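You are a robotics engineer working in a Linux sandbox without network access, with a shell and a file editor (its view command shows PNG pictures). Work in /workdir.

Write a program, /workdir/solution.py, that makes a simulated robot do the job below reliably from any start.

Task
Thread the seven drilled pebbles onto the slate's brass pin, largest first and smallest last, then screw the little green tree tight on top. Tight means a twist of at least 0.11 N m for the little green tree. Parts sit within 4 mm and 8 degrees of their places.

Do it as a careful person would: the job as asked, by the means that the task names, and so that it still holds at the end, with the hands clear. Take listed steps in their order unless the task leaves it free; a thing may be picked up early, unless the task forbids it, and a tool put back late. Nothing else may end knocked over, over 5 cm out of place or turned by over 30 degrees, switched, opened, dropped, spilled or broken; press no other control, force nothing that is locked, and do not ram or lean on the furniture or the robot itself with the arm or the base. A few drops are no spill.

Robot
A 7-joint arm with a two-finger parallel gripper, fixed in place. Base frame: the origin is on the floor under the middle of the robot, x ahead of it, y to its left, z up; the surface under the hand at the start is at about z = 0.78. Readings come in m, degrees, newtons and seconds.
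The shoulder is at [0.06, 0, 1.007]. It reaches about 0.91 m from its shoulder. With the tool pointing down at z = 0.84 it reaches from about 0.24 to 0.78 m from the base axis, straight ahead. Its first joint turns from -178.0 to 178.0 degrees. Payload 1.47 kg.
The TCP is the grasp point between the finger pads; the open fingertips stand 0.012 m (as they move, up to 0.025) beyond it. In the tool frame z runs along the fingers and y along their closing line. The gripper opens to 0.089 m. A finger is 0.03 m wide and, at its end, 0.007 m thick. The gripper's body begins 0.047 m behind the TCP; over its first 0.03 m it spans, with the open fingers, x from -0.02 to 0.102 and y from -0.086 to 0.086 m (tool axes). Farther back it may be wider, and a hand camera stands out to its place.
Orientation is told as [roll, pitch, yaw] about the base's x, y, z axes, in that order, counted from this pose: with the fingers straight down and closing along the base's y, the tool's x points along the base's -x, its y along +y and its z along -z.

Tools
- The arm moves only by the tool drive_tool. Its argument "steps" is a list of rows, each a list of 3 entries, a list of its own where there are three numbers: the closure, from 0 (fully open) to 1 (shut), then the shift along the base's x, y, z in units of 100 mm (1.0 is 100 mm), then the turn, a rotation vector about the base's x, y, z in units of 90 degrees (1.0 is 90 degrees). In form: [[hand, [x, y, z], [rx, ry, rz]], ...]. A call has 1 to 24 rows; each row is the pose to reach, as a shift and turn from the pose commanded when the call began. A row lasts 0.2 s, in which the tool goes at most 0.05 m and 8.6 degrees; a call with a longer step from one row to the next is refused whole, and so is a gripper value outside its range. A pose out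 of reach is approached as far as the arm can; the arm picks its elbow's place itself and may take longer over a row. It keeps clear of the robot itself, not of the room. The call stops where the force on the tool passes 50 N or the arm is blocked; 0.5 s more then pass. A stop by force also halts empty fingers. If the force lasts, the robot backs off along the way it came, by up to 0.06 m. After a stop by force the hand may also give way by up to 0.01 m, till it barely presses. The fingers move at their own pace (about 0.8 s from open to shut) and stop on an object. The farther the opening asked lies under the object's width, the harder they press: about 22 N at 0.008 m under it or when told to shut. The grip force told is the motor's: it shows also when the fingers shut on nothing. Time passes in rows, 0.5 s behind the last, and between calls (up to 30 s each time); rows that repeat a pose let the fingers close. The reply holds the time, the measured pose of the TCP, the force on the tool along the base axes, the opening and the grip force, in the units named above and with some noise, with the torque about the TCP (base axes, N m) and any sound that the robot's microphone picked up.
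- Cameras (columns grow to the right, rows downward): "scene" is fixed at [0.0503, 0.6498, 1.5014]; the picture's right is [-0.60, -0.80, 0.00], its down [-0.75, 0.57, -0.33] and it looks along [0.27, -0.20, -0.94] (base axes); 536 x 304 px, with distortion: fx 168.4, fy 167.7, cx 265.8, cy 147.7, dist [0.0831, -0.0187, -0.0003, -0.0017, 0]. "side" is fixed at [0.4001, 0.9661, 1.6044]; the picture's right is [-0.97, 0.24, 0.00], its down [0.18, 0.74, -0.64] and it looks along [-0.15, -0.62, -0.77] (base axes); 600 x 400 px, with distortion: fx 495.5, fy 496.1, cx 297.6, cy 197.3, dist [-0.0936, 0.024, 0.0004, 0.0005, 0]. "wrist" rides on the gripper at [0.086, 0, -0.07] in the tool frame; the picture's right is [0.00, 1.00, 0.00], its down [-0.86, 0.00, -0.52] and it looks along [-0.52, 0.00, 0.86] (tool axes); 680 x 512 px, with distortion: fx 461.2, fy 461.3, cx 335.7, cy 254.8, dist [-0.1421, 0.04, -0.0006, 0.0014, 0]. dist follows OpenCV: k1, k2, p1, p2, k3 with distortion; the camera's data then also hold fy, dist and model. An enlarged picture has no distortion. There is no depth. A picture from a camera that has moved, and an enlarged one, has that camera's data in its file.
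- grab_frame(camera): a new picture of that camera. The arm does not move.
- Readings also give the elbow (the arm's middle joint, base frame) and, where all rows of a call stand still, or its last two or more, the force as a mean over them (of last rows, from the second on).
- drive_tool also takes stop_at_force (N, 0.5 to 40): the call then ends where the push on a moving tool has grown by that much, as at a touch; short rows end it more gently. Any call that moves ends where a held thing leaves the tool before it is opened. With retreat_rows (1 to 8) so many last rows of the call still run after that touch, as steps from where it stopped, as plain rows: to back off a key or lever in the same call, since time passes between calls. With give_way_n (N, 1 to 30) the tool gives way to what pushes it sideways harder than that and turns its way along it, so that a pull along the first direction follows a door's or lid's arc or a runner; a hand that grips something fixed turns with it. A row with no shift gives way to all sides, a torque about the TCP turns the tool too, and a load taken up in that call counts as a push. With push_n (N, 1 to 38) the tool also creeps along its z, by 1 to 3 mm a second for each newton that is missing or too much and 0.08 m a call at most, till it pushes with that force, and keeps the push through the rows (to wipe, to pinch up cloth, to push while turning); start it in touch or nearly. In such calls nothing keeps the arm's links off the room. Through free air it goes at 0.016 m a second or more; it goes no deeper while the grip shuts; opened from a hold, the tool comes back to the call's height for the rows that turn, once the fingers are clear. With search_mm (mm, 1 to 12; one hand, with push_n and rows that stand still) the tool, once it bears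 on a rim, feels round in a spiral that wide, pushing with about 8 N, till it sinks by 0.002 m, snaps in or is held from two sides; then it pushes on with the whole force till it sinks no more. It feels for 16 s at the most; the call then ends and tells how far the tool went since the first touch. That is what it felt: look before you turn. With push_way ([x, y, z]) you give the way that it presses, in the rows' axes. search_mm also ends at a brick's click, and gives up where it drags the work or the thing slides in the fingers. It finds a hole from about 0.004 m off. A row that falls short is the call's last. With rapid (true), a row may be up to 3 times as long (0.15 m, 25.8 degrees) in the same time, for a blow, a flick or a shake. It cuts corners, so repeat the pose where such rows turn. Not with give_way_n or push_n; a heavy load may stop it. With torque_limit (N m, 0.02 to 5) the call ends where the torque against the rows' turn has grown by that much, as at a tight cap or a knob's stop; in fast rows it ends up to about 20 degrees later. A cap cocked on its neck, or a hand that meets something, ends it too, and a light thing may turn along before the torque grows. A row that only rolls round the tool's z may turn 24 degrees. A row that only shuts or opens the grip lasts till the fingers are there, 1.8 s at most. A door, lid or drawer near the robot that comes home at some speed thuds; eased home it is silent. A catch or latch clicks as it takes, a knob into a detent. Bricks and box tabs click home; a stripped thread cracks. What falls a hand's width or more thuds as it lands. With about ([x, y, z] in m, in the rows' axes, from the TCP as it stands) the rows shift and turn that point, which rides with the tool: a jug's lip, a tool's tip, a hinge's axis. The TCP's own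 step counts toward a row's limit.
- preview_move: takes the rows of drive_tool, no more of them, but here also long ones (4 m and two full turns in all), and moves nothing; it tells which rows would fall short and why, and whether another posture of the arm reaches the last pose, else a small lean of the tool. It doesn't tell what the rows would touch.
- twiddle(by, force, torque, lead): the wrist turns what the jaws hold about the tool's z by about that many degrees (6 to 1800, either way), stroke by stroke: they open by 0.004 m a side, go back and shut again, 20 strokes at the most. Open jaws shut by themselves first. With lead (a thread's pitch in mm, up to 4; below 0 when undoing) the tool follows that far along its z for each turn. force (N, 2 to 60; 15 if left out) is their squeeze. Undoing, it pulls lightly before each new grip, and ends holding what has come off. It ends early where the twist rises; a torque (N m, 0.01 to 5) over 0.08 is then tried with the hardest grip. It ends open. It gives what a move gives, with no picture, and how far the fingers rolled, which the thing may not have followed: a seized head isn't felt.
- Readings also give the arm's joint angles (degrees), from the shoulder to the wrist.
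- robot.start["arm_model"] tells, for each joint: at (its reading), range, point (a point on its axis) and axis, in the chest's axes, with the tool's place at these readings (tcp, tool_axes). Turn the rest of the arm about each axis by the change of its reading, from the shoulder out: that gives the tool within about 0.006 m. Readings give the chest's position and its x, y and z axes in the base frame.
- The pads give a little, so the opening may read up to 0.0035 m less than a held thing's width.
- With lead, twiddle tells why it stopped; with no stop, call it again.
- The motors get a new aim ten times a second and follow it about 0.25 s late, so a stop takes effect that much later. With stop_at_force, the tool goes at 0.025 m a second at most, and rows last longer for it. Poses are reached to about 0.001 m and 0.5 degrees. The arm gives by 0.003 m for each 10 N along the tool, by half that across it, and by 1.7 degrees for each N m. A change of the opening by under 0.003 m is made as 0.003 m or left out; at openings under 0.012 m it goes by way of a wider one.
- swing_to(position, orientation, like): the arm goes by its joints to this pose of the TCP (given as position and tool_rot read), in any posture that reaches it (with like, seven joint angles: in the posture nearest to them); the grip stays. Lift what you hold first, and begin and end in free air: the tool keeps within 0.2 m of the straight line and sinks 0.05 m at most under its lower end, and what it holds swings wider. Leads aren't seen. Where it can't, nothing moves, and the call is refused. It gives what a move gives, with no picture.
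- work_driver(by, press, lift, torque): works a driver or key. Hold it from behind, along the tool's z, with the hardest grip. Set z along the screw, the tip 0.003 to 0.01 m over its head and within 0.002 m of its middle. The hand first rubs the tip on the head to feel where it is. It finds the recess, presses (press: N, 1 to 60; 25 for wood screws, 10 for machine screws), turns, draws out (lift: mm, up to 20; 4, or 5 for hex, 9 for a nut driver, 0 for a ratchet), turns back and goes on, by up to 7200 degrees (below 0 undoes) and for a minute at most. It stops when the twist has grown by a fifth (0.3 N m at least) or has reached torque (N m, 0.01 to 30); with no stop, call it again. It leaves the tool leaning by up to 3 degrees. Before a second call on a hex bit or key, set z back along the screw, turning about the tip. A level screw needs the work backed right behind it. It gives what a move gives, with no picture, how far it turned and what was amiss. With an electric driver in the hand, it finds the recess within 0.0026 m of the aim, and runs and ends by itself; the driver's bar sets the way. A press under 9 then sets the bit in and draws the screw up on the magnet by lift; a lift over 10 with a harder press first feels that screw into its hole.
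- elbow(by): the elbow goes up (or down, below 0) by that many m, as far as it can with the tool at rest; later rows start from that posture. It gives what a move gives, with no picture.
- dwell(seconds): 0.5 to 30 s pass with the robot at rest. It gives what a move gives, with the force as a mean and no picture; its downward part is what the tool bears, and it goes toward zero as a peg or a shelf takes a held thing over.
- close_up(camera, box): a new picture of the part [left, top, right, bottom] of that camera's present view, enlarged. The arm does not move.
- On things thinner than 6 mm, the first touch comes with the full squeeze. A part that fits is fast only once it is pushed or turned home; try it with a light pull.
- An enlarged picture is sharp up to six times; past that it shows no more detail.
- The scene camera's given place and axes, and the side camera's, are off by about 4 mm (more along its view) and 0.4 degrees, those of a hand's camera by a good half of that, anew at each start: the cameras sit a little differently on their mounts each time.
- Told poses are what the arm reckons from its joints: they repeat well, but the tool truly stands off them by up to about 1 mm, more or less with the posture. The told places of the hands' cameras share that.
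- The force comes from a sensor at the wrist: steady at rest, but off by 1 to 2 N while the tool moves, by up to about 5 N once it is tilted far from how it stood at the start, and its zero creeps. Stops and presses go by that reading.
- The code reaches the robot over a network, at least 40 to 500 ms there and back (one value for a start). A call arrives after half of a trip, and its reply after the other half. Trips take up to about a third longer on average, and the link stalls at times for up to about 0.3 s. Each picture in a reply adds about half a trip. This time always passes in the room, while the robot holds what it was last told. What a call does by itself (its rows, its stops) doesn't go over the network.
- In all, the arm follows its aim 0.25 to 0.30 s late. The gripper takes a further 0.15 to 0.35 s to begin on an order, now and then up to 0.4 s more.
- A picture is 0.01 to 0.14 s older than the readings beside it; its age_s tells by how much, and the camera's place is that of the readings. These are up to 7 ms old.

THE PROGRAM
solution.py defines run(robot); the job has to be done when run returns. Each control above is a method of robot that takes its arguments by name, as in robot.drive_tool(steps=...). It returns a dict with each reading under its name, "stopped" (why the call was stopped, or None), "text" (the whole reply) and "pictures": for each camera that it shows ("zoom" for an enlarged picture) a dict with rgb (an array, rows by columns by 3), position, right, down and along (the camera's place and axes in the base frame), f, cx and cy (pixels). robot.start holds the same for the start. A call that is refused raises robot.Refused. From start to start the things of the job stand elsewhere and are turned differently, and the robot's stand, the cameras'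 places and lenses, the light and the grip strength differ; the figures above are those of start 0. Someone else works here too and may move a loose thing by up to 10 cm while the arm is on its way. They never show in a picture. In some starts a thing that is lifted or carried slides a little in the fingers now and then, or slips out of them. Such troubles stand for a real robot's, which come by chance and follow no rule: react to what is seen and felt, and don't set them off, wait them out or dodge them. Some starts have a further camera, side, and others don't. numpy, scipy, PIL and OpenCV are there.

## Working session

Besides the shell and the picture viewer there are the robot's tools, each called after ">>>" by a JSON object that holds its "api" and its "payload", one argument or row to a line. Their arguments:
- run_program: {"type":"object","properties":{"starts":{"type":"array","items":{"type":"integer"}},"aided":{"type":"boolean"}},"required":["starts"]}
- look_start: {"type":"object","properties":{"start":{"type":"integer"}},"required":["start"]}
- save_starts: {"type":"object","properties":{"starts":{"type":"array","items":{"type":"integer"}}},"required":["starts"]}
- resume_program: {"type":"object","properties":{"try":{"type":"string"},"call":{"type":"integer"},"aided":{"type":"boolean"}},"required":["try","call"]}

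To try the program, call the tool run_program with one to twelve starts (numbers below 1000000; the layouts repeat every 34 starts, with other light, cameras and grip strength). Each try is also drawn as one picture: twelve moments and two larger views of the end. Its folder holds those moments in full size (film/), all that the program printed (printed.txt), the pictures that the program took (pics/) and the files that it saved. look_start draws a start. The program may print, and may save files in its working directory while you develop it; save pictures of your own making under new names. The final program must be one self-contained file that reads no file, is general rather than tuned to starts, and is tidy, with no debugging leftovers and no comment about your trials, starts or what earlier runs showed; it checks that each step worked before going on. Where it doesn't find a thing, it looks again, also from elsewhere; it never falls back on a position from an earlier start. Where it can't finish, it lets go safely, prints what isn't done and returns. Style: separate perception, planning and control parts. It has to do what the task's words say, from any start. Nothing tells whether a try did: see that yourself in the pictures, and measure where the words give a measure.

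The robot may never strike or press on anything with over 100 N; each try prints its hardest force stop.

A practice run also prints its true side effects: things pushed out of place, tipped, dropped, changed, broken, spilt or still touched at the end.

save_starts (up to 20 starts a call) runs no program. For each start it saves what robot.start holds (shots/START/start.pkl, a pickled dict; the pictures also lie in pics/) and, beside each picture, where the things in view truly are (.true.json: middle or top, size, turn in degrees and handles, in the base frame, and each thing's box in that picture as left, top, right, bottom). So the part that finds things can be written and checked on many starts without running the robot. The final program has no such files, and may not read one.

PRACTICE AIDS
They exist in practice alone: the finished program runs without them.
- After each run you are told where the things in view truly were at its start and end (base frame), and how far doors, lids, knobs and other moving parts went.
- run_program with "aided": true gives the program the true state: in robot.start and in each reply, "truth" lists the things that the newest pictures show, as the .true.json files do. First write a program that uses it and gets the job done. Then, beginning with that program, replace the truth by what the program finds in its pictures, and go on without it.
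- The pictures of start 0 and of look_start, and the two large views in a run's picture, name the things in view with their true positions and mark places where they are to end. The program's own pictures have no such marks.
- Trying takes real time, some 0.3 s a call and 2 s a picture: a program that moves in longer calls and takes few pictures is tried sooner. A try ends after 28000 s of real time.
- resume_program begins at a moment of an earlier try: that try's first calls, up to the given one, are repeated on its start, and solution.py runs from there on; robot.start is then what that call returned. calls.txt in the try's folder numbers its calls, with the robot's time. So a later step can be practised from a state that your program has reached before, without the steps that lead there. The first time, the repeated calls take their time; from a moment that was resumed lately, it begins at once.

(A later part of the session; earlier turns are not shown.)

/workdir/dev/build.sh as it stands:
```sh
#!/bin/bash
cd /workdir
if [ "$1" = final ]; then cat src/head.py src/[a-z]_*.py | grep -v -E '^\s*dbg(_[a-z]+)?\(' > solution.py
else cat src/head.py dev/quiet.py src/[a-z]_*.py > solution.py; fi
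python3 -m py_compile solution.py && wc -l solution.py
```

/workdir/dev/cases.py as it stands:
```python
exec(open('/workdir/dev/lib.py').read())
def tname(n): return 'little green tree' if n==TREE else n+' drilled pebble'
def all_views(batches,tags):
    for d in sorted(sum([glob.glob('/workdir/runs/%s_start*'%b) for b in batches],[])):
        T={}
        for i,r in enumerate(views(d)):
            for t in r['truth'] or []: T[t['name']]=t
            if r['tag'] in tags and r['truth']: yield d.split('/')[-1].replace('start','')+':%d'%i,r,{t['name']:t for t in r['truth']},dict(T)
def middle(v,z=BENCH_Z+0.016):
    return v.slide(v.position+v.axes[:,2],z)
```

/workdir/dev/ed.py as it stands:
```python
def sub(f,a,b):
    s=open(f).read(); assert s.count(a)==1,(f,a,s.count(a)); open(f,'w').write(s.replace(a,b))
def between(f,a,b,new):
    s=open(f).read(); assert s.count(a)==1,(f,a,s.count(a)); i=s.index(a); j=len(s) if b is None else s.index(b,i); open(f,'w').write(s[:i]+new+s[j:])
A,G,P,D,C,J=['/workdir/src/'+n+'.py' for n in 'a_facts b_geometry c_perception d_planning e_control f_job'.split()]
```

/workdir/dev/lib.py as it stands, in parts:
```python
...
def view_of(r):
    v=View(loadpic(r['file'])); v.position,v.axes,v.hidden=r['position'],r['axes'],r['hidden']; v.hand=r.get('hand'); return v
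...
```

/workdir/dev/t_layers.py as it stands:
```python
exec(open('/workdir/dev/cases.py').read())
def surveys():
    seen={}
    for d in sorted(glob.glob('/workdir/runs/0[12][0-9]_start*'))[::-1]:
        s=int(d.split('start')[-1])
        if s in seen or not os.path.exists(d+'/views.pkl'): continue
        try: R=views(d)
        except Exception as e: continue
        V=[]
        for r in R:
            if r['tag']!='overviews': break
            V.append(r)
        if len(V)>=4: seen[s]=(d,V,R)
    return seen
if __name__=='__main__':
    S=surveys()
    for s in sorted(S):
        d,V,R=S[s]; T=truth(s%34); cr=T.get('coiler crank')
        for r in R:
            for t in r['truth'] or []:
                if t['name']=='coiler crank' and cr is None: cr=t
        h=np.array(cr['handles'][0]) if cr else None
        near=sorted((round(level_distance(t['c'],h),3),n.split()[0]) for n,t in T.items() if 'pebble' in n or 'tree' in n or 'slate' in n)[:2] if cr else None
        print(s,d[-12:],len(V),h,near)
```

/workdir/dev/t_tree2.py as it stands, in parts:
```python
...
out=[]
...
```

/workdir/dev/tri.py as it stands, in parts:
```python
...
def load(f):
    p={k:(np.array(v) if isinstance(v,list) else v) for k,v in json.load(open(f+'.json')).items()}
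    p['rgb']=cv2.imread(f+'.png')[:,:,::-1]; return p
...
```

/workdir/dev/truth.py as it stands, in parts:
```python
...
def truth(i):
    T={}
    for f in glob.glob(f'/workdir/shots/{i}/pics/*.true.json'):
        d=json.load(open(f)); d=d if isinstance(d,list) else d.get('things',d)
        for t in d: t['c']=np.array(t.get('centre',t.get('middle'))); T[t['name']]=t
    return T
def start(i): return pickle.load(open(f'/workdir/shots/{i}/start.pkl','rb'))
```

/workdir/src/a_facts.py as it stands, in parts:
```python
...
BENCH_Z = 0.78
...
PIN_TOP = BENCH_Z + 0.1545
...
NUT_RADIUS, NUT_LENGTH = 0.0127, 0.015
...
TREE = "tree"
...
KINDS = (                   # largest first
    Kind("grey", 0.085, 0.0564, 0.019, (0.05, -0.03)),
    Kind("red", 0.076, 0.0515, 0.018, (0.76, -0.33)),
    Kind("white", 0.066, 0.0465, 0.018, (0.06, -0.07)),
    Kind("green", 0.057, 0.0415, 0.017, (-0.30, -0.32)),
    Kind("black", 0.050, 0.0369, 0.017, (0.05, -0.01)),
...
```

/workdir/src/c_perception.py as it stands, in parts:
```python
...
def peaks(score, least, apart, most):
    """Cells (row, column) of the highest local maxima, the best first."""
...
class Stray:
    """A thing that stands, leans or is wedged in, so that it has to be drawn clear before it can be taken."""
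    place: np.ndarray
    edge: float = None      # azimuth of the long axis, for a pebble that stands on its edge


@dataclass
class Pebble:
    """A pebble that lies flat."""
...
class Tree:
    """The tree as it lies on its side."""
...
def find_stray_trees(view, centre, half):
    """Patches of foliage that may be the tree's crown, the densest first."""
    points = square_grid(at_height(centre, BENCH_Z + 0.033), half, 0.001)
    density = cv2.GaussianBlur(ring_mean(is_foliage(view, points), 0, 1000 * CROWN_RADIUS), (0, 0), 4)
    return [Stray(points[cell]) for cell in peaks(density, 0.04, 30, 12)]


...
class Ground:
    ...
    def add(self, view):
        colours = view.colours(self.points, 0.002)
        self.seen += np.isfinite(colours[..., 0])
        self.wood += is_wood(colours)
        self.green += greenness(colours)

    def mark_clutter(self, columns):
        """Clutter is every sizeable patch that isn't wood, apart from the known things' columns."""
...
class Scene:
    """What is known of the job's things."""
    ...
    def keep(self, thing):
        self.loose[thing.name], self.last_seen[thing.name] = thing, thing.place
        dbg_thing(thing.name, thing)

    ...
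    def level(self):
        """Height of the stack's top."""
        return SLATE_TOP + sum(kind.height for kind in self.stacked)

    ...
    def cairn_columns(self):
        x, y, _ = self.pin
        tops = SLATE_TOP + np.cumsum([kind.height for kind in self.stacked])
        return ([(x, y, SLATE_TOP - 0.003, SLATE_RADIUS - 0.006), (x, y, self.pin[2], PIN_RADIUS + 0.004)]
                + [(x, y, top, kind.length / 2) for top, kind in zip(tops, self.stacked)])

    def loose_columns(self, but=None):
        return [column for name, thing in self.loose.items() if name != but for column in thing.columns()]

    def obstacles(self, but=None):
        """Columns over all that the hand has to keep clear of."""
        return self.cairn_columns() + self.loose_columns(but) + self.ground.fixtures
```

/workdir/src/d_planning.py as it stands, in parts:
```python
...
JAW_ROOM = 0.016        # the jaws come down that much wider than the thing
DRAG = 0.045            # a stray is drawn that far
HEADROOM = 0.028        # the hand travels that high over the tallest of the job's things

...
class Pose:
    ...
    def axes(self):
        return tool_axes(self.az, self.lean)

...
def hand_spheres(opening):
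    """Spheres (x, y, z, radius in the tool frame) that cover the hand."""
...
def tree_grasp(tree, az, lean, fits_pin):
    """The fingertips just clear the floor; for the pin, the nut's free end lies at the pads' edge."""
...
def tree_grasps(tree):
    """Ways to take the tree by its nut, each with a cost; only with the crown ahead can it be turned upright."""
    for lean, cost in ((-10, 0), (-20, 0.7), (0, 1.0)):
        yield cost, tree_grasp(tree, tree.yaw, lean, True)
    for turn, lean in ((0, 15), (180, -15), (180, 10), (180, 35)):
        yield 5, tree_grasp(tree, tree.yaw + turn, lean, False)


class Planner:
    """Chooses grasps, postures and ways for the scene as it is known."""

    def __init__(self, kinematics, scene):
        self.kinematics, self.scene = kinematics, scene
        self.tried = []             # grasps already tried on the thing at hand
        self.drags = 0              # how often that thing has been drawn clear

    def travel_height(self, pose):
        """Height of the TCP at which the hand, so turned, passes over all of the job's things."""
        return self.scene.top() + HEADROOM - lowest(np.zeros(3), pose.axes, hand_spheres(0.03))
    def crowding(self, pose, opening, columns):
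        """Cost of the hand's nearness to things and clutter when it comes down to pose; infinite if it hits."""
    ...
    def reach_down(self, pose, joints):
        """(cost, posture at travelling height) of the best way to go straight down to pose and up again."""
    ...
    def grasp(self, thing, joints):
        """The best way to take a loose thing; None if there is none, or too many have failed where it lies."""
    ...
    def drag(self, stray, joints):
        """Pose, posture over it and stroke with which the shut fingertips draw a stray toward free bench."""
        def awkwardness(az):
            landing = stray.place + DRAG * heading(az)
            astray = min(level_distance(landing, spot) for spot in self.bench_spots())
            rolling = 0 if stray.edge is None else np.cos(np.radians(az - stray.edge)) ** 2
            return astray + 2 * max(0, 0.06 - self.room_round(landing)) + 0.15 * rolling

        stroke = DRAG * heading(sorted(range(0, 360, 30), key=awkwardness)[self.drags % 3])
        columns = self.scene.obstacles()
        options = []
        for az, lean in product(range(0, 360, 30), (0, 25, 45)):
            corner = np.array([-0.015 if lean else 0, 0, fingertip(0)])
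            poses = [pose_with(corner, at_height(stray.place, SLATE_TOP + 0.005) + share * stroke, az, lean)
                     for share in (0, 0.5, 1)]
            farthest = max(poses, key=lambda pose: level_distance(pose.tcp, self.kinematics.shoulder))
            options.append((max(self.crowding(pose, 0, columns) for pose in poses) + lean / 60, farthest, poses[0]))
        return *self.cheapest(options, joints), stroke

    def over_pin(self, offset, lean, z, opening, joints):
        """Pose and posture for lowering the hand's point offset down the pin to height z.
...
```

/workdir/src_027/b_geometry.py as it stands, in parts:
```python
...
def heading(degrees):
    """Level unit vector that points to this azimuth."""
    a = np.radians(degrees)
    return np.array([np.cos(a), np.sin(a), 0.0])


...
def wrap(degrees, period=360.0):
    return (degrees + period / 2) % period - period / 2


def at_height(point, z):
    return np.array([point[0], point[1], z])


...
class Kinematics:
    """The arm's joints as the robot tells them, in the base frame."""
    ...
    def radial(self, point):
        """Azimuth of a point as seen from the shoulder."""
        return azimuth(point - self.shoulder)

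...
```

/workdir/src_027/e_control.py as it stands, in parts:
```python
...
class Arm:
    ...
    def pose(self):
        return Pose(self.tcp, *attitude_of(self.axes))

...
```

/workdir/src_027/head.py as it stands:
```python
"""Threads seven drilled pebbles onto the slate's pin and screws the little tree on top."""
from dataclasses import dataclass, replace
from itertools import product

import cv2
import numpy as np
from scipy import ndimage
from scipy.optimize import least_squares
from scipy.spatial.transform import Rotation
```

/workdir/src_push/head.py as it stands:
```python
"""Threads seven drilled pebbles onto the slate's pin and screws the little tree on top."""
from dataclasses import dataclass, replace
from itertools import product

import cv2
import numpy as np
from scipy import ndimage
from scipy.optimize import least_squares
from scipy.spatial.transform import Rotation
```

```bash
cd /workdir; cat > dev/t_plan.py <<'E'
exec(open('/workdir/dev/t_layers.py').read().split("if __name__")[0])
import time
SV=surveys(); H=pickle.load(open('/workdir/dev/handles.pkl','rb'))
def scene_of(i):
    s=start(i); T=truth(i); K=Kinematics(s); S=Scene(K.shoulder); S.pin=at_height(T['slate cairn base']['c'],PIN_TOP)
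    for k in KINDS:
        t=T[k.name+' drilled pebble']; S.keep(Pebble(k,at_height(t['c'],BENCH_Z+k.height-0.001),t['yaw'],1))
    t=T['little green tree']; y=t['yaw']+180; S.keep(Tree(at_height(t['c']-0.027*heading(y),BENCH_Z+NUT_RADIUS+0.001),y,1))
    S.bench_places=[t.place for t in S.loose.values()]
    for r in SV[i][1]: S.ground.add(view_of(r))
    S.ground.mark_clutter(S.cairn_columns()+S.loose_columns())
    return s,K,S
def handle_gap(pose,opening,h):
    sp=hand_spheres(opening); c=pose.tcp+sp[:,:3]@pose.axes.T
    pts=h+np.linspace(-0.03,0.014,8)[:,None]*heading(-45)
    d=c[:,None]-pts[None]; d[...,2]=np.maximum(d[...,2],0)
    return (np.linalg.norm(d,axis=2)-sp[:,3:]-0.012).min()
if __name__=='__main__':
  for i in sorted(SV):
   for fix in (0,1):
    s,K,S=scene_of(i); P=Planner(K,S); q=np.array(s['joint angles']); out=[]
    if not fix: S.ground.fixtures=[]
    for name,kind in [(k.name,k) for k in KINDS]+[(TREE,None)]:
        g=P.grasp(S.loose[name],q); th=S.loose.pop(name)
        if g is None:
            d=P.drag(Stray(th.place),q); out.append(name+':NONE drag %s'%(d[0] and (d[0].az,d[0].lean,d[2]),)); continue
        gap=handle_gap(g.pose,g.opening,H[i])
        if gap<0.02 or not g.fits_pin: out.append('%s:%d/%d%s gap %.0f'%(name,wrap(g.pose.az-K.radial(g.pose.tcp)),g.pose.lean,'' if g.fits_pin else ' FETCH',gap*1000))
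        p,q=P.over_pin(np.array([-0.015,0,0.02]),49 if kind else g.pose.lean+80,S.level() if kind else PIN_TOP,g.opening,g.joints)
        gap=handle_gap(p,g.opening,H[i])
        if gap<0.02: out.append('pin %s gap %.0f'%(name,gap*1000))
        if kind: S.stacked.append(kind)
    print(i,'fix' if fix else 'old',*out,sep=' | ',flush=True)
E
timeout 570 python3 dev/t_plan.py
```

```text
0 | old
0 | fix
1 | old
1 | fix
2 | old
2 | fix
3 | old
3 | fix
4 | old | tree:-3/0 gap -19
4 | fix | tree:NONE drag (0, 45, array([ 0.023, -0.039,  0.   ]))
5 | old
5 | fix
7 | old | black:-151/-20 FETCH gap 32
7 | fix | black:-151/-20 FETCH gap 32
9 | old
9 | fix
10 | old
10 | fix
11 | old
11 | fix
12 | old | pin grey gap 17 | pin red gap 17 | pin white gap 17 | pin green gap 18
12 | fix | pin grey gap 17 | pin red gap 17 | pin white gap 17 | pin green gap 18
13 | old | black:-64/49 gap -1
13 | fix
14 | old | black:72/49 gap 10
14 | fix | black:72/49 gap 10
17 | old | green:-10/0 FETCH gap 21
17 | fix | green:-10/0 FETCH gap 21
20 | old
20 | fix
21 | old
21 | fix
24 | old
24 | fix
25 | old | tree:4/35 FETCH gap 2
25 | fix | tree:NONE drag (30, 25, array([-0.023, -0.039,  0.   ]))
26 | old
26 | fix
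28 | old
28 | fix
32 | old | tree:-103/-10 gap 3
32 | fix | tree:-104/15 FETCH gap 26
```

```bash
cd /workdir; cat > /tmp/t.py <<'E'
exec(open('/workdir/dev/t_plan.py').read().split("if __name__")[0])
for i in (4,25,32):
    s,K,S=scene_of(i); P=Planner(K,S); q=np.array(s['joint angles'])
    th=S.loose[TREE]
    for k in KINDS: S.loose.pop(k.name); S.stacked.append(k)
    print(i,th, S.pin,H[i])
    for turn in (0,30,-30,45,-45,60,-60,180,150,-150,135,-135,120,-120):
        out=[]
        for lean in (-30,-15,0,15,35,49):
            g=tree_grasp(th,th.yaw+turn,lean,False); g.width=0.03
            c=P.crowding(g.pose,g.opening,S.obstacles(but=TREE)); r=P.reach_down(g.pose,q)[0] if c<np.inf else 0
            out.append('%4.1f+%4.1f(%3.0f)'%(c,r,1000*handle_gap(g.pose,g.opening,H[i])))
        print('%5d'%turn,*out)
E
python3 /tmp/t.py
```

```text
Traceback (most recent call last):
  File "/tmp/t.py", line 1, in <module>
    exec(open('/workdir/dev/t_plan.py').read().split("if __name__")[0])
    ~~~~^^^^^^^^^^^^^^^^^^^^^^^^^^^^^^^^^^^^^^^^^^^^^^^^^^^^^^^^^^^^^^^
  File "<string>", line 1
    exec(open('/workdir/dev/t_layers.py').read().split("
                                                       ^
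SyntaxError: unterminated string literal (detected at line 1)
```

```bash
cd /workdir; sed -i '1s/.*/exec(open("\/workdir\/dev\/t_plan.py").read().rsplit("if __name__",1)[0])/' /tmp/t.py; python3 /tmp/t.py
```

```text
4 Tree(nut=array([0.447, 0.544, 0.794]), yaw=51.0, score=1) [0.369 0.453 0.934] [0.47  0.598 0.91 ]
    0  inf+ 0.0(-42)  inf+ 0.0(-29)  inf+ 0.0(-26)  inf+ 0.0(-26)  inf+ 0.0(  6)  inf+ 0.0( 36)
   30  inf+ 0.0(-49)  inf+ 0.0(-23)  inf+ 0.0(-18)  inf+ 0.0(-33)  inf+ 0.0(  8)  inf+ 0.0( 27)
  -30  inf+ 0.0(-30)  inf+ 0.0(-19)  inf+ 0.0(  3)  inf+ 0.0( -2)  inf+ 0.0(  9)  inf+ 0.0( 22)
   45  inf+ 0.0(-38)  inf+ 0.0(-18)  inf+ 0.0(-15)  inf+ 0.0(-23)  3.5+ 0.5( 11)  inf+ 0.0( 20)
  -45  inf+ 0.0(-25)  inf+ 0.0(-25)  inf+ 0.0( -7)  4.5+ 0.5(  8)  5.2+ 0.7( 13)  inf+ 0.0( 17)
   60  inf+ 0.0(-24)  inf+ 0.0(-26)  inf+ 0.0( -3)  inf+ 0.0( -8)  1.5+ 0.5( 11)  3.1+ 0.7( 14)
  -60  inf+ 0.0(-20)  inf+ 0.0(-29)  inf+ 0.0(-15)  inf+ 0.0( -4)  6.1+ 0.7( 10)  inf+ 0.0( 13)
  180  inf+ 0.0( 31)  inf+ 0.0( 14)  inf+ 0.0(-16)  inf+ 0.0(-29)  inf+ 0.0(-32)  inf+ 0.0(-28)
  150  inf+ 0.0( 17)  4.7+ 0.4(  9)  inf+ 0.0(-10)  inf+ 0.0(-19)  inf+ 0.0(-30)  inf+ 0.0(-16)
 -150  1.2+ 0.8( 22)  1.3+ 0.8(  9)  inf+ 0.0(-16)  inf+ 0.0(-26)  inf+ 0.0(-46)  inf+ 0.0(-28)
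  135  3.4+ 0.4( 13)  4.5+ 0.3(  8)  inf+ 0.0( -7)  inf+ 0.0(-25)  inf+ 0.0(-21)  inf+ 0.0(-15)
 -135  1.1+ 0.8( 15)  1.7+ 0.7(  9)  inf+ 0.0(-11)  inf+ 0.0(-26)  inf+ 0.0(-42)  inf+ 0.0(-35)
  120  inf+ 0.0(  6)  inf+ 0.0( -4)  inf+ 0.0(-15)  inf+ 0.0(-29)  inf+ 0.0(-15)  inf+ 0.0(-11)
 -120  0.8+ 0.7( 11)  1.4+ 0.6(  9)  inf+ 0.0( -3)  inf+ 0.0(-26)  inf+ 0.0(-24)  inf+ 0.0(-31)
25 Tree(nut=array([0.527, 0.544, 0.794]), yaw=234.0, score=1) [0.299 0.447 0.934] [0.541 0.598 0.91 ]
    0  0.4+ inf( 26)  1.1+ inf(  8)  inf+ 0.0(-21)  inf+ 0.0(-33)  inf+ 0.0(-37)  inf+ 0.0(-27)
   30  0.2+ 0.8( 21)  2.1+ 0.8(  5)  inf+ 0.0(-21)  inf+ 0.0(-28)  inf+ 0.0(-42)  inf+ 0.0(-33)
  -30  1.2+ 0.3( 12)  3.8+ 0.5(  4)  inf+ 0.0( -9)  inf+ 0.0(-22)  inf+ 0.0(-26)  inf+ 0.0(-17)
   45  0.6+ 0.8( 13)  2.4+ 1.0(  4)  inf+ 0.0(-15)  inf+ 0.0(-24)  inf+ 0.0(-47)  inf+ 0.0(-31)
  -45  3.0+ 0.4(  8)  4.5+ 0.3(  4)  inf+ 0.0(-11)  inf+ 0.0(-28)  inf+ 0.0(-16)  inf+ 0.0(-20)
   60  2.0+ 0.8(  8)  2.2+ inf(  4)  inf+ 0.0( -7)  inf+ 0.0(-22)  inf+ 0.0(-28)  inf+ 0.0(-35)
  -60  inf+ 0.0(  3)  inf+ 0.0( -8)  inf+ 0.0(-20)  inf+ 0.0(-28)  inf+ 0.0(-13)  inf+ 0.0(-11)
  180  inf+ 0.0(-37)  inf+ 0.0(-33)  inf+ 0.0(-20)  inf+ 0.0(-20)  inf+ 0.0(  2)  0.2+ 0.6( 31)
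  150  inf+ 0.0(-28)  inf+ 0.0(-23)  inf+ 0.0( -3)  inf+ 0.0(  3)  3.7+ 0.7(  7)  inf+ 0.0( 17)
 -150  inf+ 0.0(-50)  inf+ 0.0(-28)  inf+ 0.0(-22)  inf+ 0.0(-33)  inf+ 0.0(  4)  0.1+ 1.0( 25)
  135  inf+ 0.0(-21)  inf+ 0.0(-28)  inf+ 0.0(-11)  4.5+ 0.6(  4)  3.3+ 0.8(  8)  1.5+ 1.1( 12)
 -135  inf+ 0.0(-42)  inf+ 0.0(-23)  inf+ 0.0(-18)  inf+ 0.0(-27)  3.6+ 0.6(  7)  0.9+ 0.8( 18)
  120  inf+ 0.0(-14)  inf+ 0.0(-28)  inf+ 0.0(-20)  inf+ 0.0( -8)  5.4+ 0.8(  5)  4.3+ 1.0(  7)
 -120  inf+ 0.0(-28)  inf+ 0.0(-22)  inf+ 0.0( -7)  inf+ 0.0(-12)  2.4+ 0.6(  8)  2.0+ 0.7( 12)
32 Tree(nut=array([0.276, 0.602, 0.794]), yaw=326.0, score=1) [0.253 0.486 0.934] [0.364 0.633 0.91 ]
    0  inf+ 0.0( -2)  inf+ 0.0(  2)  inf+ 0.0( 11)  5.0+ 0.6( 25)  3.2+ inf( 40)  3.1+ inf( 41)
   30  inf+ 0.0(-13)  inf+ 0.0( -3)  inf+ 0.0( -9)  4.1+ 0.5(  5)  0.9+ 0.7( 39)  0.7+ 0.8( 49)
  -30  2.0+ 0.7( 20)  1.0+ 0.6( 15)  3.2+ 0.6(  8)  inf+ 0.0(  5)  inf+ 0.0( 12)  inf+ 0.0( 22)
   45  inf+ 0.0(-21)  inf+ 0.0(-21)  inf+ 0.0(-30)  inf+ 0.0( -7)  1.4+ 0.7( 36)  1.2+ 0.9( 55)
  -45  inf+ 0.0( 34)  inf+ 0.0( 24)  inf+ 0.0( 14)  inf+ 0.0(  1)  inf+ 0.0( -2)  inf+ 0.0(  3)
   60  inf+ 0.0(-28)  inf+ 0.0(-22)  inf+ 0.0(-32)  inf+ 0.0(-14)  3.3+ 0.7( 34)  inf+ 0.0( 62)
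  -60  inf+ 0.0( 42)  inf+ 0.0( 36)  inf+ 0.0( 22)  inf+ 0.0(  4)  inf+ 0.0(-15)  inf+ 0.0(-15)
  180  3.6+ 1.5( 37)  5.0+ 0.3( 25)  inf+ 0.0( 11)  inf+ 0.0(  2)  inf+ 0.0( -4)  inf+ 0.0( -6)
  150  inf+ 0.0(  9)  inf+ 0.0(  5)  4.3+ 0.3(  8)  1.8+ 0.3( 15)  inf+ 0.0( 22)  inf+ 0.0( 28)
 -150  1.0+ 0.3( 44)  1.5+ 0.2( 38)  3.2+ 0.2( 18)  inf+ 0.0( -2)  inf+ 0.0(-18)  inf+ 0.0(-30)
  135  inf+ 0.0( -2)  inf+ 0.0(  1)  inf+ 0.0( 14)  3.7+ 0.3( 24)  inf+ 0.0( 37)  inf+ 0.0( 42)
 -135  0.8+ 0.3( 50)  0.8+ 0.2( 39)  2.1+ 0.2( 13)  inf+ 0.0(-13)  inf+ 0.0(-31)  inf+ 0.0(-50)
  120  inf+ 0.0(-12)  inf+ 0.0(  4)  inf+ 0.0( 22)  5.9+ 0.3( 27)  inf+ 0.0( 40)  inf+ 0.0( 46)
 -120  1.3+ 0.3( 57)  1.1+ 0.2( 41)  2.7+ 0.2( 12)  inf+ 0.0(-19)  inf+ 0.0(-38)  inf+ 0.0(-41)
```

```bash
cd /workdir; cat > /tmp/e2.py <<'E'
exec(open('/workdir/dev/ed.py').read())
sub(D,'''    for turn, lean in ((0, 15), (180, -15), (180, 10), (180, 35)):
        yield 5, tree_grasp(tree, tree.yaw + turn, lean, False)''','''    for turn, skew, lean in product((0, 180), (0, -22, 22), (-30, -15, 10, 30)):
        grasp = tree_grasp(tree, tree.yaw + turn + skew, lean, False)
        yield 5 + abs(skew) / 40 + abs(lean) / 60, replace(grasp, width=grasp.width + 0.002 * bool(skew))''')
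E
python3 /tmp/e2.py; sed -i 's/for turn in (0,30.*/for turn in (0,22,-22,180,158,-158):/; s/for lean in (-30,-15,0,15,35,49)/for lean in (-30,-15,10,30)/; s/g.width=0.03/g.width=0.0274/' /tmp/t.py; python3 /tmp/t.py
```

```text
4 Tree(nut=array([0.447, 0.544, 0.794]), yaw=51.0, score=1) [0.369 0.453 0.934] [0.47  0.598 0.91 ]
    0  inf+ 0.0(-42)  inf+ 0.0(-29)  inf+ 0.0(-16)  inf+ 0.0( -6)
   22  inf+ 0.0(-48)  inf+ 0.0(-26)  inf+ 0.0(-24)  inf+ 0.0( -4)
  -22  inf+ 0.0(-37)  inf+ 0.0(-23)  inf+ 0.0( -3)  inf+ 0.0( -2)
  180  inf+ 0.0( 30)  inf+ 0.0( 14)  inf+ 0.0(-22)  inf+ 0.0(-42)
  158  inf+ 0.0( 21)  inf+ 0.0( 10)  inf+ 0.0(-15)  inf+ 0.0(-31)
 -158  inf+ 0.0( 25)  inf+ 0.0( 10)  inf+ 0.0(-25)  inf+ 0.0(-48)
25 Tree(nut=array([0.527, 0.544, 0.794]), yaw=234.0, score=1) [0.299 0.447 0.934] [0.541 0.598 0.91 ]
    0  0.2+ inf( 25)  1.1+ inf(  8)  inf+ 0.0(-22)  inf+ 0.0(-36)
   22  0.1+ 0.8( 24)  1.6+ 0.9(  7)  inf+ 0.0(-26)  inf+ 0.0(-45)
  -22  0.6+ 0.5( 16)  3.2+ 1.1(  4)  inf+ 0.0(-18)  inf+ 0.0(-35)
  180  inf+ 0.0(-37)  inf+ 0.0(-33)  inf+ 0.0(-10)  inf+ 0.0( -9)
  158  inf+ 0.0(-33)  inf+ 0.0(-24)  inf+ 0.0( -1)  inf+ 0.0( -3)
 -158  inf+ 0.0(-45)  inf+ 0.0(-31)  inf+ 0.0(-20)  inf+ 0.0( -8)
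32 Tree(nut=array([0.276, 0.602, 0.794]), yaw=326.0, score=1) [0.253 0.486 0.934] [0.364 0.633 0.91 ]
    0  inf+ 0.0( -2)  inf+ 0.0(  3)  5.2+ 0.6( 21)  3.4+ 1.8( 38)
   22  inf+ 0.0(-11)  inf+ 0.0(  5)  3.8+ 0.5(  7)  1.2+ 0.7( 33)
  -22  2.1+ 0.6( 15)  1.6+ 0.5( 12)  inf+ 0.0(  8)  inf+ 0.0( 18)
  180  3.4+ 1.5( 38)  4.8+ 0.3( 26)  inf+ 0.0(  5)  inf+ 0.0( -2)
  158  inf+ 0.0( 18)  inf+ 0.0( 10)  2.3+ 0.2( 10)  2.1+ 0.3( 15)
 -158  1.2+ 0.4( 43)  2.1+ 0.3( 39)  inf+ 0.0( 11)  inf+ 0.0(-11)
```

```bash
cd /workdir; cat > /tmp/e3.py <<'E'
exec(open('/workdir/dev/ed.py').read())
between(D,'''    for turn, skew, lean in product((0, 180)''','''

class Planner''','''    for turn, skew, lean in product((0, 180), (0, -20, 20, -33, 33), (-30, -15, 10, 30)):
        if abs(skew) < 30 or lean != (30 if turn else -30):         # else a finger would lean on the crown
            grasp = tree_grasp(tree, tree.yaw + turn + skew, lean, False)
            yield 5 + abs(skew) / 40 + abs(lean) / 60, replace(grasp, width=grasp.width + 0.002 * bool(skew))
''')
sub(P,'''    edge: float = None      # azimuth of the long axis, for a pebble that stands on its edge
''','''    edge: float = None      # azimuth of the long axis, for a pebble that stands on its edge
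    stroke: float = 0.045   # how far it has to be drawn
''')
sub(P,"return [Stray(points[cell]) for cell in peaks(density","return [Stray(points[cell], stroke=0.085) for cell in peaks(density")
sub(D,"DRAG = 0.045            # a stray is drawn that far\n","")
sub(D,"landing = stray.place + DRAG * heading(az)","landing = stray.place + stray.stroke * heading(az)")
sub(D,"stroke = DRAG * heading(","stroke = stray.stroke * heading(")
E
python3 /tmp/e3.py; sed -i 's/for fix in (0,1)/for fix in (1,)/' dev/t_plan.py; timeout 570 python3 dev/t_plan.py | grep '|.*|'
```

```text
4 | fix | tree:-150/-30 FETCH gap 20
7 | fix | black:-151/-20 FETCH gap 32
12 | fix | pin grey gap 17 | pin red gap 17 | pin white gap 17 | pin green gap 18
14 | fix | black:72/49 gap 10
17 | fix | green:-10/0 FETCH gap 21
25 | fix | tree:-155/-30 FETCH gap 25
32 | fix | tree:-137/-15 FETCH gap 18
```

```bash
cd /workdir; dev/build.sh; cat dev/sum.sh
```

```text
1727 solution.py
#!/bin/bash
# sum.sh NNN : the troubles of a batch
for d in /workdir/runs/$1_start*; do echo "--- $(basename $d) $(grep END $d/log.txt | cut -c1-80)"; awk '/^==/{step=$2" "$3} /^!!|SOUND/{print "   " step ": " (/SOUND/ ? "t " $2 " " substr($0,index($0,"SOUND")) : $0)} /hole shift/{if($3>1.5) print "   " step ": hole shift " $3} /after False/{print "   " step ": not seen on stack"}' $d/log.txt | cut -c1-150; done
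```

>>> {"api": "run_program", "payload": {
  "starts": [38,59,66,47,48,46,41,45]
}}

```text
start 38: the program ran to its end; ended at 743 s after 409 calls; force stops 0; side effects: none; picture: runs/028_start38/film.png
truly, at the start (base frame, m): slate cairn base middle [0.369, 0.453, 0.857], turned -45.0 degrees; grey drilled pebble middle [0.354, 0.292, 0.789], turned -91.0 degrees; red drilled pebble middle [0.254, 0.579, 0.789], turned -134.0 degrees; white drilled pebble middle [0.175, 0.452, 0.789], turned 134.0 degrees; green drilled pebble middle [0.575, 0.259, 0.788], turned -65.0 degrees; black drilled pebble middle [0.465, 0.36, 0.788], turned 162.0 degrees; yellow drilled pebble middle [0.508, 0.409, 0.788], turned 118.0 degrees; blue drilled pebble middle [0.258, 0.695, 0.788], turned 53.0 degrees; little green tree middle [0.464, 0.565, 0.799], turned -129.0 degrees
truly, at the end (base frame, m): slate cairn base middle [0.37, 0.453, 0.857], turned -45.0 degrees; grey drilled pebble middle [0.369, 0.451, 0.813], turned -61.0 degrees; red drilled pebble middle [0.369, 0.453, 0.831], turned 171.0 degrees; white drilled pebble middle [0.369, 0.452, 0.849], turned 119.0 degrees; green drilled pebble middle [0.368, 0.453, 0.867], turned -59.0 degrees; black drilled pebble middle [0.368, 0.452, 0.884], turned 124.0 degrees; yellow drilled pebble middle [0.369, 0.452, 0.9], turned 118.0 degrees; blue drilled pebble middle [0.368, 0.452, 0.916], turned -5.0 degrees; little green tree middle [0.368, 0.453, 0.959], turned 142.0 degrees; coiler crank middle [0.456, 0.615, 0.899], turned to -4.9 degrees (shut 0.0, open 360.0); coiler reel middle [0.443, 0.727, 0.82], turned to 0.0 degrees (shut 0.0, open 360.0); bead dish middle [0.601, 0.601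, 0.806], turned -45.0 degrees
truly, parts that move: coiler crank turns from 0 (shut) to 360 (open) degrees: 0 at the start, -4.9 to 0 on the way, -4.9 at the end; bead scale tare button slides from 0 (shut) to 2 (open) mm: -0 at the start, -0 to -0 on the way, -0 at the end; coiler reel turns from 0 (shut) to 360 (open) degrees: 0 at the start, 0 to 0 on the way, 0 at the end; turntable switch slides from 0 (shut) to 16 (open) mm: 0 at the start, 0 to 0 on the way, 0 at the end; curing cabinet door turns from 0 (shut) to 100 (open) degrees: 0 at the start, 0 to 0 on the way, 0 at the end
Done: the pebbles are on the pin and the tree is tight.

start 59: the program ran to its end; ended at 761 s after 413 calls; force stops 0; side effects: none; picture: runs/028_start59/film.png
truly, at the start (base frame, m): slate cairn base middle [0.299, 0.447, 0.857], turned -128.0 degrees; grey drilled pebble middle [0.441, 0.355, 0.789], turned 113.0 degrees; red drilled pebble middle [0.377, 0.548, 0.789], turned -42.0 degrees; white drilled pebble middle [0.171, 0.595, 0.789], turned -5.0 degrees; green drilled pebble middle [0.597, 0.278, 0.788], turned -110.0 degrees; black drilled pebble middle [0.564, 0.401, 0.788], turned -4.0 degrees; yellow drilled pebble middle [0.512, 0.264, 0.788], turned 127.0 degrees; blue drilled pebble middle [0.134, 0.511, 0.788], turned 25.0 degrees; little green tree middle [0.511, 0.522, 0.799], turned 54.0 degrees; coiler crank middle [0.525, 0.613, 0.899], turned to 0.0 degrees (shut 0.0, open 360.0)
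truly, at the end (base frame, m): slate cairn base middle [0.299, 0.447, 0.857], turned -129.0 degrees; grey drilled pebble middle [0.298, 0.448, 0.813], turned 176.0 degrees; red drilled pebble middle [0.298, 0.449, 0.831], turned -11.0 degrees; white drilled pebble middle [0.298, 0.448, 0.849], turned -54.0 degrees; green drilled pebble middle [0.298, 0.449, 0.867], turned -53.0 degrees; black drilled pebble middle [0.298, 0.448, 0.884], turned 1.0 degrees; yellow drilled pebble middle [0.299, 0.449, 0.9], turned 121.0 degrees; blue drilled pebble middle [0.298, 0.448, 0.916], turned -56.0 degrees; little green tree middle [0.299, 0.449, 0.959], turned 55.0 degrees; coiler crank middle [0.525, 0.613, 0.899], turned to 0.0 degrees (shut 0.0, open 360.0)
truly, parts that move: coiler crank turns from 0 (shut) to 360 (open) degrees: 0 at the start, 0 to 0 on the way, 0 at the end; coiler reel turns from 0 (shut) to 360 (open) degrees: 0 at the start, 0 to 0 on the way, 0 at the end; start key of the curing cabinet slides from 0 (shut) to 2 (open) mm: -0 at the start, -0 to -0 on the way, -0 at the end; curing cabinet door turns from 0 (shut) to 100 (open) degrees: 0 at the start, 0 to 0 on the way, 0 at the end; turntable switch slides from 0 (shut) to 16 (open) mm: 0 at the start, 0 to 0 on the way, 0 at the end; bead scale tare button slides from 0 (shut) to 2 (open) mm: -0 at the start, -0 to -0 on the way, -0 at the end
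Done: the pebbles are on the pin and the tree is tight.

start 66: the program ran to its end; ended at 811 s after 433 calls; force stops 0; side effects: none; picture: runs/028_start66/film.png
truly, at the start (base frame, m): slate cairn base middle [0.254, 0.486, 0.857], turned -48.0 degrees; grey drilled pebble middle [0.208, 0.344, 0.789], turned -135.0 degrees; red drilled pebble middle [0.163, 0.578, 0.789], turned 76.0 degrees; white drilled pebble middle [-0.047, 0.631, 0.789], turned -60.0 degrees; green drilled pebble middle [0.448, 0.347, 0.788], turned -11.0 degrees; black drilled pebble middle [0.411, 0.425, 0.788], turned 78.0 degrees; yellow drilled pebble middle [0.123, 0.388, 0.788], turned 159.0 degrees; blue drilled pebble middle [0.099, 0.668, 0.788], turned 27.0 degrees; little green tree middle [0.298, 0.587, 0.799], turned 146.0 degrees; tree pendant in its resin mould middle [0.601, 0.396, 0.786], turned -45.0 degrees; pliers middle [0.593, 0.497, 0.788], turned 45.0 degrees; coiler crank middle [0.349, 0.648, 0.899], turned to 0.0 degrees (shut 0.0, open 360.0); half-twisted copper tree middle [0.682, 0.463, 0.845], turned -45.0 degrees; bead dish middle [0.495, 0.636, 0.806], turned -45.0 degrees; lacy copper tree middle [0.806, 0.256, 0.846], turned -45.0 degrees
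truly, at the end (base frame, m): slate cairn base middle [0.254, 0.486, 0.857], turned -48.0 degrees; grey drilled pebble middle [0.252, 0.485, 0.813], turned -47.0 degrees; red drilled pebble middle [0.251, 0.486, 0.831], turned 4.0 degrees; white drilled pebble middle [0.252, 0.484, 0.849], turned -49.0 degrees; green drilled pebble middle [0.253, 0.486, 0.867], turned -45.0 degrees; black drilled pebble middle [0.252, 0.485, 0.884], turned 136.0 degrees; yellow drilled pebble middle [0.253, 0.485, 0.9], turned 127.0 degrees; blue drilled pebble middle [0.252, 0.485, 0.916], turned 0.0 degrees; little green tree middle [0.252, 0.486, 0.959], turned -175.0 degrees; coiler crank middle [0.349, 0.648, 0.899], turned to 0.0 degrees (shut 0.0, open 360.0); coiler reel middle [0.338, 0.762, 0.82], turned to 0.0 degrees (shut 0.0, open 360.0); bead dish middle [0.495, 0.636, 0.806], turned -45.0 degrees
truly, parts that move: coiler crank turns from 0 (shut) to 360 (open) degrees: 0 at the start, 0 to 0 on the way, 0 at the end; bead scale tare button slides from 0 (shut) to 2 (open) mm: -0 at the start, -0 to -0 on the way, -0 at the end; coiler reel turns from 0 (shut) to 360 (open) degrees: 0 at the start, 0 to 0 on the way, 0 at the end; turntable switch slides from 0 (shut) to 16 (open) mm: 0 at the start, 0 to 0 on the way, 0 at the end; start key of the curing cabinet slides from 0 (shut) to 2 (open) mm: -0 at the start, -0 to -0 on the way, -0 at the end; curing cabinet door turns from 0 (shut) to 100 (open) degrees: 0 at the start, 0 to 0 on the way, 0 at the end
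Done: the pebbles are on the pin and the tree is tight.

start 47: the program ran to its end; ended at 817 s after 422 calls; force stops 0; side effects: none; picture: runs/028_start47/film.png
truly, at the start (base frame, m): slate cairn base middle [0.377, 0.348, 0.857], turned -46.0 degrees; grey drilled pebble middle [0.223, 0.344, 0.789], turned -35.0 degrees; red drilled pebble middle [0.228, 0.479, 0.789], turned -40.0 degrees; white drilled pebble middle [0.064, 0.539, 0.789], turned 44.0 degrees; green drilled pebble middle [0.49, 0.148, 0.788], turned 19.0 degrees; black drilled pebble middle [0.496, 0.424, 0.788], turned -28.0 degrees; yellow drilled pebble middle [0.165, 0.633, 0.788], turned -36.0 degrees; blue drilled pebble middle [0.321, 0.525, 0.788], turned -176.0 degrees; little green tree middle [0.127, 0.443, 0.799], turned 16.0 degrees; coiler crank middle [0.455, 0.542, 0.899], turned to 0.0 degrees (shut 0.0, open 360.0); coiler reel middle [0.444, 0.656, 0.82], turned to 0.0 degrees (shut 0.0, open 360.0); bead dish middle [0.601, 0.53, 0.806], turned -45.0 degrees
truly, at the end (base frame, m): slate cairn base middle [0.377, 0.348, 0.857], turned -47.0 degrees; grey drilled pebble middle [0.376, 0.348, 0.813], turned -67.0 degrees; red drilled pebble middle [0.375, 0.348, 0.831], turned -18.0 degrees; white drilled pebble middle [0.375, 0.347, 0.849], turned -15.0 degrees; green drilled pebble middle [0.376, 0.348, 0.867], turned 114.0 degrees; black drilled pebble middle [0.377, 0.347, 0.884], turned -67.0 degrees; yellow drilled pebble middle [0.376, 0.347, 0.9], turned -63.0 degrees; blue drilled pebble middle [0.375, 0.347, 0.916], turned 166.0 degrees; little green tree middle [0.376, 0.348, 0.959], turned 169.0 degrees; coiler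 crank middle [0.455, 0.542, 0.899], turned to 0.0 degrees (shut 0.0, open 360.0); bead dish middle [0.601, 0.53, 0.806], turned -45.0 degrees; coiler reel middle [0.444, 0.656, 0.82], turned to 0.0 degrees (shut 0.0, open 360.0); pliers middle [0.699, 0.391, 0.788], turned 45.0 degrees; tree pendant in its resin mould middle [0.707, 0.29, 0.786], turned -45.0 degrees
truly, parts that move: coiler crank turns from 0 (shut) to 360 (open) degrees: 0 at the start, 0 to 0 on the way, 0 at the end; coiler reel turns from 0 (shut) to 360 (open) degrees: 0 at the start, 0 to 0 on the way, 0 at the end; turntable switch slides from 0 (shut) to 16 (open) mm: 0 at the start, 0 to 0 on the way, 0 at the end; turntable plate turns from 0 (shut) to 360 (open) degrees: 0 at the start, 0 to 0 on the way, 0 at the end; start key of the curing cabinet slides from 0 (shut) to 2 (open) mm: -0 at the start, -0 to -0 on the way, -0 at the end; curing cabinet door turns from 0 (shut) to 100 (open) degrees: 0 at the start, 0 to 0 on the way, 0 at the end; bead scale tare button slides from 0 (shut) to 2 (open) mm: -0 at the start, -0 to -0 on the way, -0 at the end
Done: the pebbles are on the pin and the tree is tight.

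start 48: the program ran to its end; ended at 771 s after 372 calls; force stops 0; side effects: none; picture: runs/028_start48/film.png
truly, at the start (base frame, m): slate cairn base middle [0.288, 0.443, 0.857], turned -29.0 degrees; grey drilled pebble middle [0.528, 0.229, 0.789], turned -100.0 degrees; red drilled pebble middle [0.132, 0.564, 0.789], turned 27.0 degrees; white drilled pebble middle [0.204, 0.695, 0.789], turned 81.0 degrees; green drilled pebble middle [0.368, 0.239, 0.788], turned 117.0 degrees; black drilled pebble middle [0.339, 0.545, 0.788], turned 135.0 degrees; yellow drilled pebble middle [0.411, 0.29, 0.788], turned 141.0 degrees; blue drilled pebble middle [0.263, 0.606, 0.788], turned -154.0 degrees; little green tree middle [0.047, 0.47, 0.799], turned -11.0 degrees; coiler crank middle [0.384, 0.613, 0.899], turned to 0.0 degrees (shut 0.0, open 360.0); coiler reel middle [0.373, 0.727, 0.82], turned to 0.0 degrees (shut 0.0, open 360.0); dusting brush middle [0.123, 0.873, 0.788], turned -45.0 degrees; turquoise sapling set in fresh resin middle [0.261, 0.853, 0.83], turned -45.0 degrees
truly, at the end (base frame, m): slate cairn base middle [0.288, 0.443, 0.857], turned -30.0 degrees; grey drilled pebble middle [0.286, 0.442, 0.813], turned -53.0 degrees; red drilled pebble middle [0.285, 0.442, 0.831], turned 4.0 degrees; white drilled pebble middle [0.286, 0.443, 0.849], turned 128.0 degrees; green drilled pebble middle [0.286, 0.442, 0.867], turned 131.0 degrees; black drilled pebble middle [0.285, 0.443, 0.884], turned 128.0 degrees; yellow drilled pebble middle [0.286, 0.443, 0.9], turned 128.0 degrees; blue drilled pebble middle [0.287, 0.442, 0.916], turned 174.0 degrees; little green tree middle [0.286, 0.442, 0.959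], turned -102.0 degrees; coiler crank middle [0.384, 0.613, 0.899], turned to 0.0 degrees (shut 0.0, open 360.0); coiler reel middle [0.373, 0.727, 0.82], turned to 0.0 degrees (shut 0.0, open 360.0); bead dish middle [0.53, 0.601, 0.806], turned -45.0 degrees
truly, parts that move: coiler crank turns from 0 (shut) to 360 (open) degrees: 0 at the start, 0 to 0 on the way, 0 at the end; coiler reel turns from 0 (shut) to 360 (open) degrees: 0 at the start, 0 to 0 on the way, 0 at the end; start key of the curing cabinet slides from 0 (shut) to 2 (open) mm: -0 at the start, -0 to -0 on the way, -0 at the end; curing cabinet door turns from 0 (shut) to 100 (open) degrees: 0 at the start, 0 to 0 on the way, 0 at the end; turntable switch slides from 0 (shut) to 16 (open) mm: 0 at the start, 0 to 0 on the way, 0 at the end; bead scale tare button slides from 0 (shut) to 2 (open) mm: -0 at the start, -0 to -0 on the way, -0 at the end
Done: the pebbles are on the pin and the tree is tight.

start 46: the program ran to its end; ended at 669 s after 378 calls; force stops 0; side effects: none; picture: runs/028_start46/film.png
truly, at the start (base frame, m): slate cairn base middle [0.455, 0.523, 0.857], turned -21.0 degrees; grey drilled pebble middle [0.423, 0.291, 0.789], turned -139.0 degrees; red drilled pebble middle [0.154, 0.714, 0.789], turned 7.0 degrees; white drilled pebble middle [0.163, 0.459, 0.789], turned -178.0 degrees; green drilled pebble middle [0.262, 0.413, 0.788], turned -72.0 degrees; black drilled pebble middle [0.488, 0.211, 0.788], turned 80.0 degrees; yellow drilled pebble middle [0.238, 0.548, 0.788], turned -103.0 degrees; blue drilled pebble middle [0.317, 0.471, 0.788], turned 60.0 degrees; little green tree middle [0.15, 0.576, 0.799],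 turned -112.0 degrees; coiler crank middle [0.455, 0.613, 0.899], turned to 0.0 degrees (shut 0.0, open 360.0); coiler reel middle [0.444, 0.727, 0.82], turned to 0.0 degrees (shut 0.0, open 360.0)
truly, at the end (base frame, m): slate cairn base middle [0.455, 0.524, 0.857], turned -21.0 degrees; grey drilled pebble middle [0.452, 0.522, 0.813], turned -162.0 degrees; red drilled pebble middle [0.453, 0.523, 0.831], turned 12.0 degrees; white drilled pebble middle [0.454, 0.523, 0.849], turned 87.0 degrees; green drilled pebble middle [0.454, 0.523, 0.867], turned -93.0 degrees; black drilled pebble middle [0.454, 0.523, 0.884], turned 86.0 degrees; yellow drilled pebble middle [0.454, 0.523, 0.9], turned -160.0 degrees; blue drilled pebble middle [0.454, 0.522, 0.916], turned -18.0 degrees; little green tree middle [0.453, 0.522, 0.959], turned 76.0 degrees; coiler crank middle [0.455, 0.613, 0.899], turned to 0.0 degrees (shut 0.0, open 360.0); bead dish middle [0.601, 0.601, 0.806], turned -45.0 degrees; coiler reel middle [0.444, 0.727, 0.82], turned to 0.0 degrees (shut 0.0, open 360.0)
truly, parts that move: coiler crank turns from 0 (shut) to 360 (open) degrees: 0 at the start, 0 to 0 on the way, 0 at the end; coiler reel turns from 0 (shut) to 360 (open) degrees: 0 at the start, 0 to 0 on the way, 0 at the end; start key of the curing cabinet slides from 0 (shut) to 2 (open) mm: -0 at the start, -0 to -0 on the way, -0 at the end; turntable switch slides from 0 (shut) to 16 (open) mm: 0 at the start, 0 to 0 on the way, 0 at the end; bead scale tare button slides from 0 (shut) to 2 (open) mm: -0 at the start, -0 to -0 on the way, -0 at the end; curing cabinet door turns from 0 (shut) to 100 (open) degrees: 0 at the start, 0 to 0 on the way, 0 at the end
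Done: the pebbles are on the pin and the tree is tight.

start 41: the program ran to its end; ended at 791 s after 411 calls; force stops 0; side effects: none; picture: runs/028_start41/film.png
truly, at the start (base frame, m): slate cairn base middle [0.334, 0.489, 0.857], turned -45.0 degrees; grey drilled pebble middle [0.45, 0.281, 0.789], turned -167.0 degrees; red drilled pebble middle [0.278, 0.635, 0.789], turned 73.0 degrees; white drilled pebble middle [0.168, 0.529, 0.789], turned -117.0 degrees; green drilled pebble middle [0.368, 0.342, 0.788], turned 42.0 degrees; black drilled pebble middle [0.414, 0.561, 0.788], turned 94.0 degrees; yellow drilled pebble middle [0.205, 0.43, 0.788], turned -17.0 degrees; blue drilled pebble middle [0.149, 0.638, 0.788], turned 3.0 degrees; little green tree middle [0.492, 0.471, 0.799], turned 77.0 degrees
truly, at the end (base frame, m): slate cairn base middle [0.334, 0.489, 0.857], turned -45.0 degrees; grey drilled pebble middle [0.333, 0.488, 0.813], turned -54.0 degrees; red drilled pebble middle [0.333, 0.488, 0.831], turned 127.0 degrees; white drilled pebble middle [0.333, 0.488, 0.849], turned -52.0 degrees; green drilled pebble middle [0.333, 0.488, 0.867], turned 122.0 degrees; black drilled pebble middle [0.332, 0.488, 0.884], turned 112.0 degrees; yellow drilled pebble middle [0.333, 0.488, 0.9], turned -10.0 degrees; blue drilled pebble middle [0.333, 0.487, 0.916], turned -5.0 degrees; little green tree middle [0.333, 0.488, 0.959], turned 101.0 degrees; coiler crank middle [0.419, 0.649, 0.899], turned to 0.0 degrees (shut 0.0, open 360.0); bead dish middle [0.565, 0.637, 0.806], turned -45.0 degrees; coiler reel middle [0.408, 0.762, 0.82], turned to 0.0 degrees (shut 0.0, open 360.0)
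truly, parts that move: coiler crank turns from 0 (shut) to 360 (open) degrees: 0 at the start, 0 to 0 on the way, 0 at the end; bead scale tare button slides from 0 (shut) to 2 (open) mm: -0 at the start, -0 to -0 on the way, -0 at the end; coiler reel turns from 0 (shut) to 360 (open) degrees: 0 at the start, 0 to 0 on the way, 0 at the end; turntable switch slides from 0 (shut) to 16 (open) mm: 0 at the start, 0 to 0 on the way, 0 at the end; curing cabinet door turns from 0 (shut) to 100 (open) degrees: 0 at the start, 0 to 0 on the way, 0 at the end
Done: the pebbles are on the pin and the tree is tight.

start 45: the program ran to its end; ended at 796 s after 399 calls; force stops 0; side effects: none; picture: runs/028_start45/film.png
truly, at the start (base frame, m): slate cairn base middle [0.381, 0.365, 0.857], turned 128.0 degrees; grey drilled pebble middle [0.476, 0.497, 0.789], turned -159.0 degrees; red drilled pebble middle [0.106, 0.61, 0.789], turned 77.0 degrees; white drilled pebble middle [0.197, 0.5, 0.789], turned -65.0 degrees; green drilled pebble middle [0.598, 0.151, 0.788], turned -67.0 degrees; black drilled pebble middle [0.596, 0.312, 0.788], turned 81.0 degrees; yellow drilled pebble middle [0.258, 0.566, 0.788], turned 150.0 degrees; blue drilled pebble middle [0.364, 0.506, 0.788], turned 75.0 degrees; little green tree middle [0.44, 0.181, 0.799], turned 156.0 degrees
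truly, at the end (base frame, m): slate cairn base middle [0.382, 0.365, 0.857], turned 127.0 degrees; grey drilled pebble middle [0.382, 0.366, 0.813], turned 163.0 degrees; red drilled pebble middle [0.384, 0.366, 0.831], turned -25.0 degrees; white drilled pebble middle [0.383, 0.365, 0.849], turned -66.0 degrees; green drilled pebble middle [0.383, 0.366, 0.867], turned -18.0 degrees; black drilled pebble middle [0.384, 0.365, 0.884], turned -61.0 degrees; yellow drilled pebble middle [0.383, 0.366, 0.9], turned 157.0 degrees; blue drilled pebble middle [0.383, 0.366, 0.916], turned 70.0 degrees; little green tree middle [0.384, 0.365, 0.959], turned 37.0 degrees; coiler crank middle [0.49, 0.578, 0.899], turned to 0.0 degrees (shut 0.0, open 360.0); bead dish middle [0.636, 0.566, 0.806], turned -45.0 degrees; coiler reel middle [0.479, 0.691, 0.82], turned to 0.0 degrees (shut 0.0, open 360.0)
truly, parts that move: coiler crank turns from 0 (shut) to 360 (open) degrees: 0 at the start, 0 to 0 on the way, 0 at the end; bead scale tare button slides from 0 (shut) to 2 (open) mm: -0 at the start, -0 to -0 on the way, -0 at the end; coiler reel turns from 0 (shut) to 360 (open) degrees: 0 at the start, 0 to 0 on the way, 0 at the end; start key of the curing cabinet slides from 0 (shut) to 2 (open) mm: -0 at the start, -0 to -0 on the way, -0 at the end; turntable switch slides from 0 (shut) to 16 (open) mm: 0 at the start, 0 to 0 on the way, 0 at the end; curing cabinet door turns from 0 (shut) to 100 (open) degrees: 0 at the start, 0 to 0 on the way, 0 at the end
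Done: the pebbles are on the pin and the tree is tight.
```

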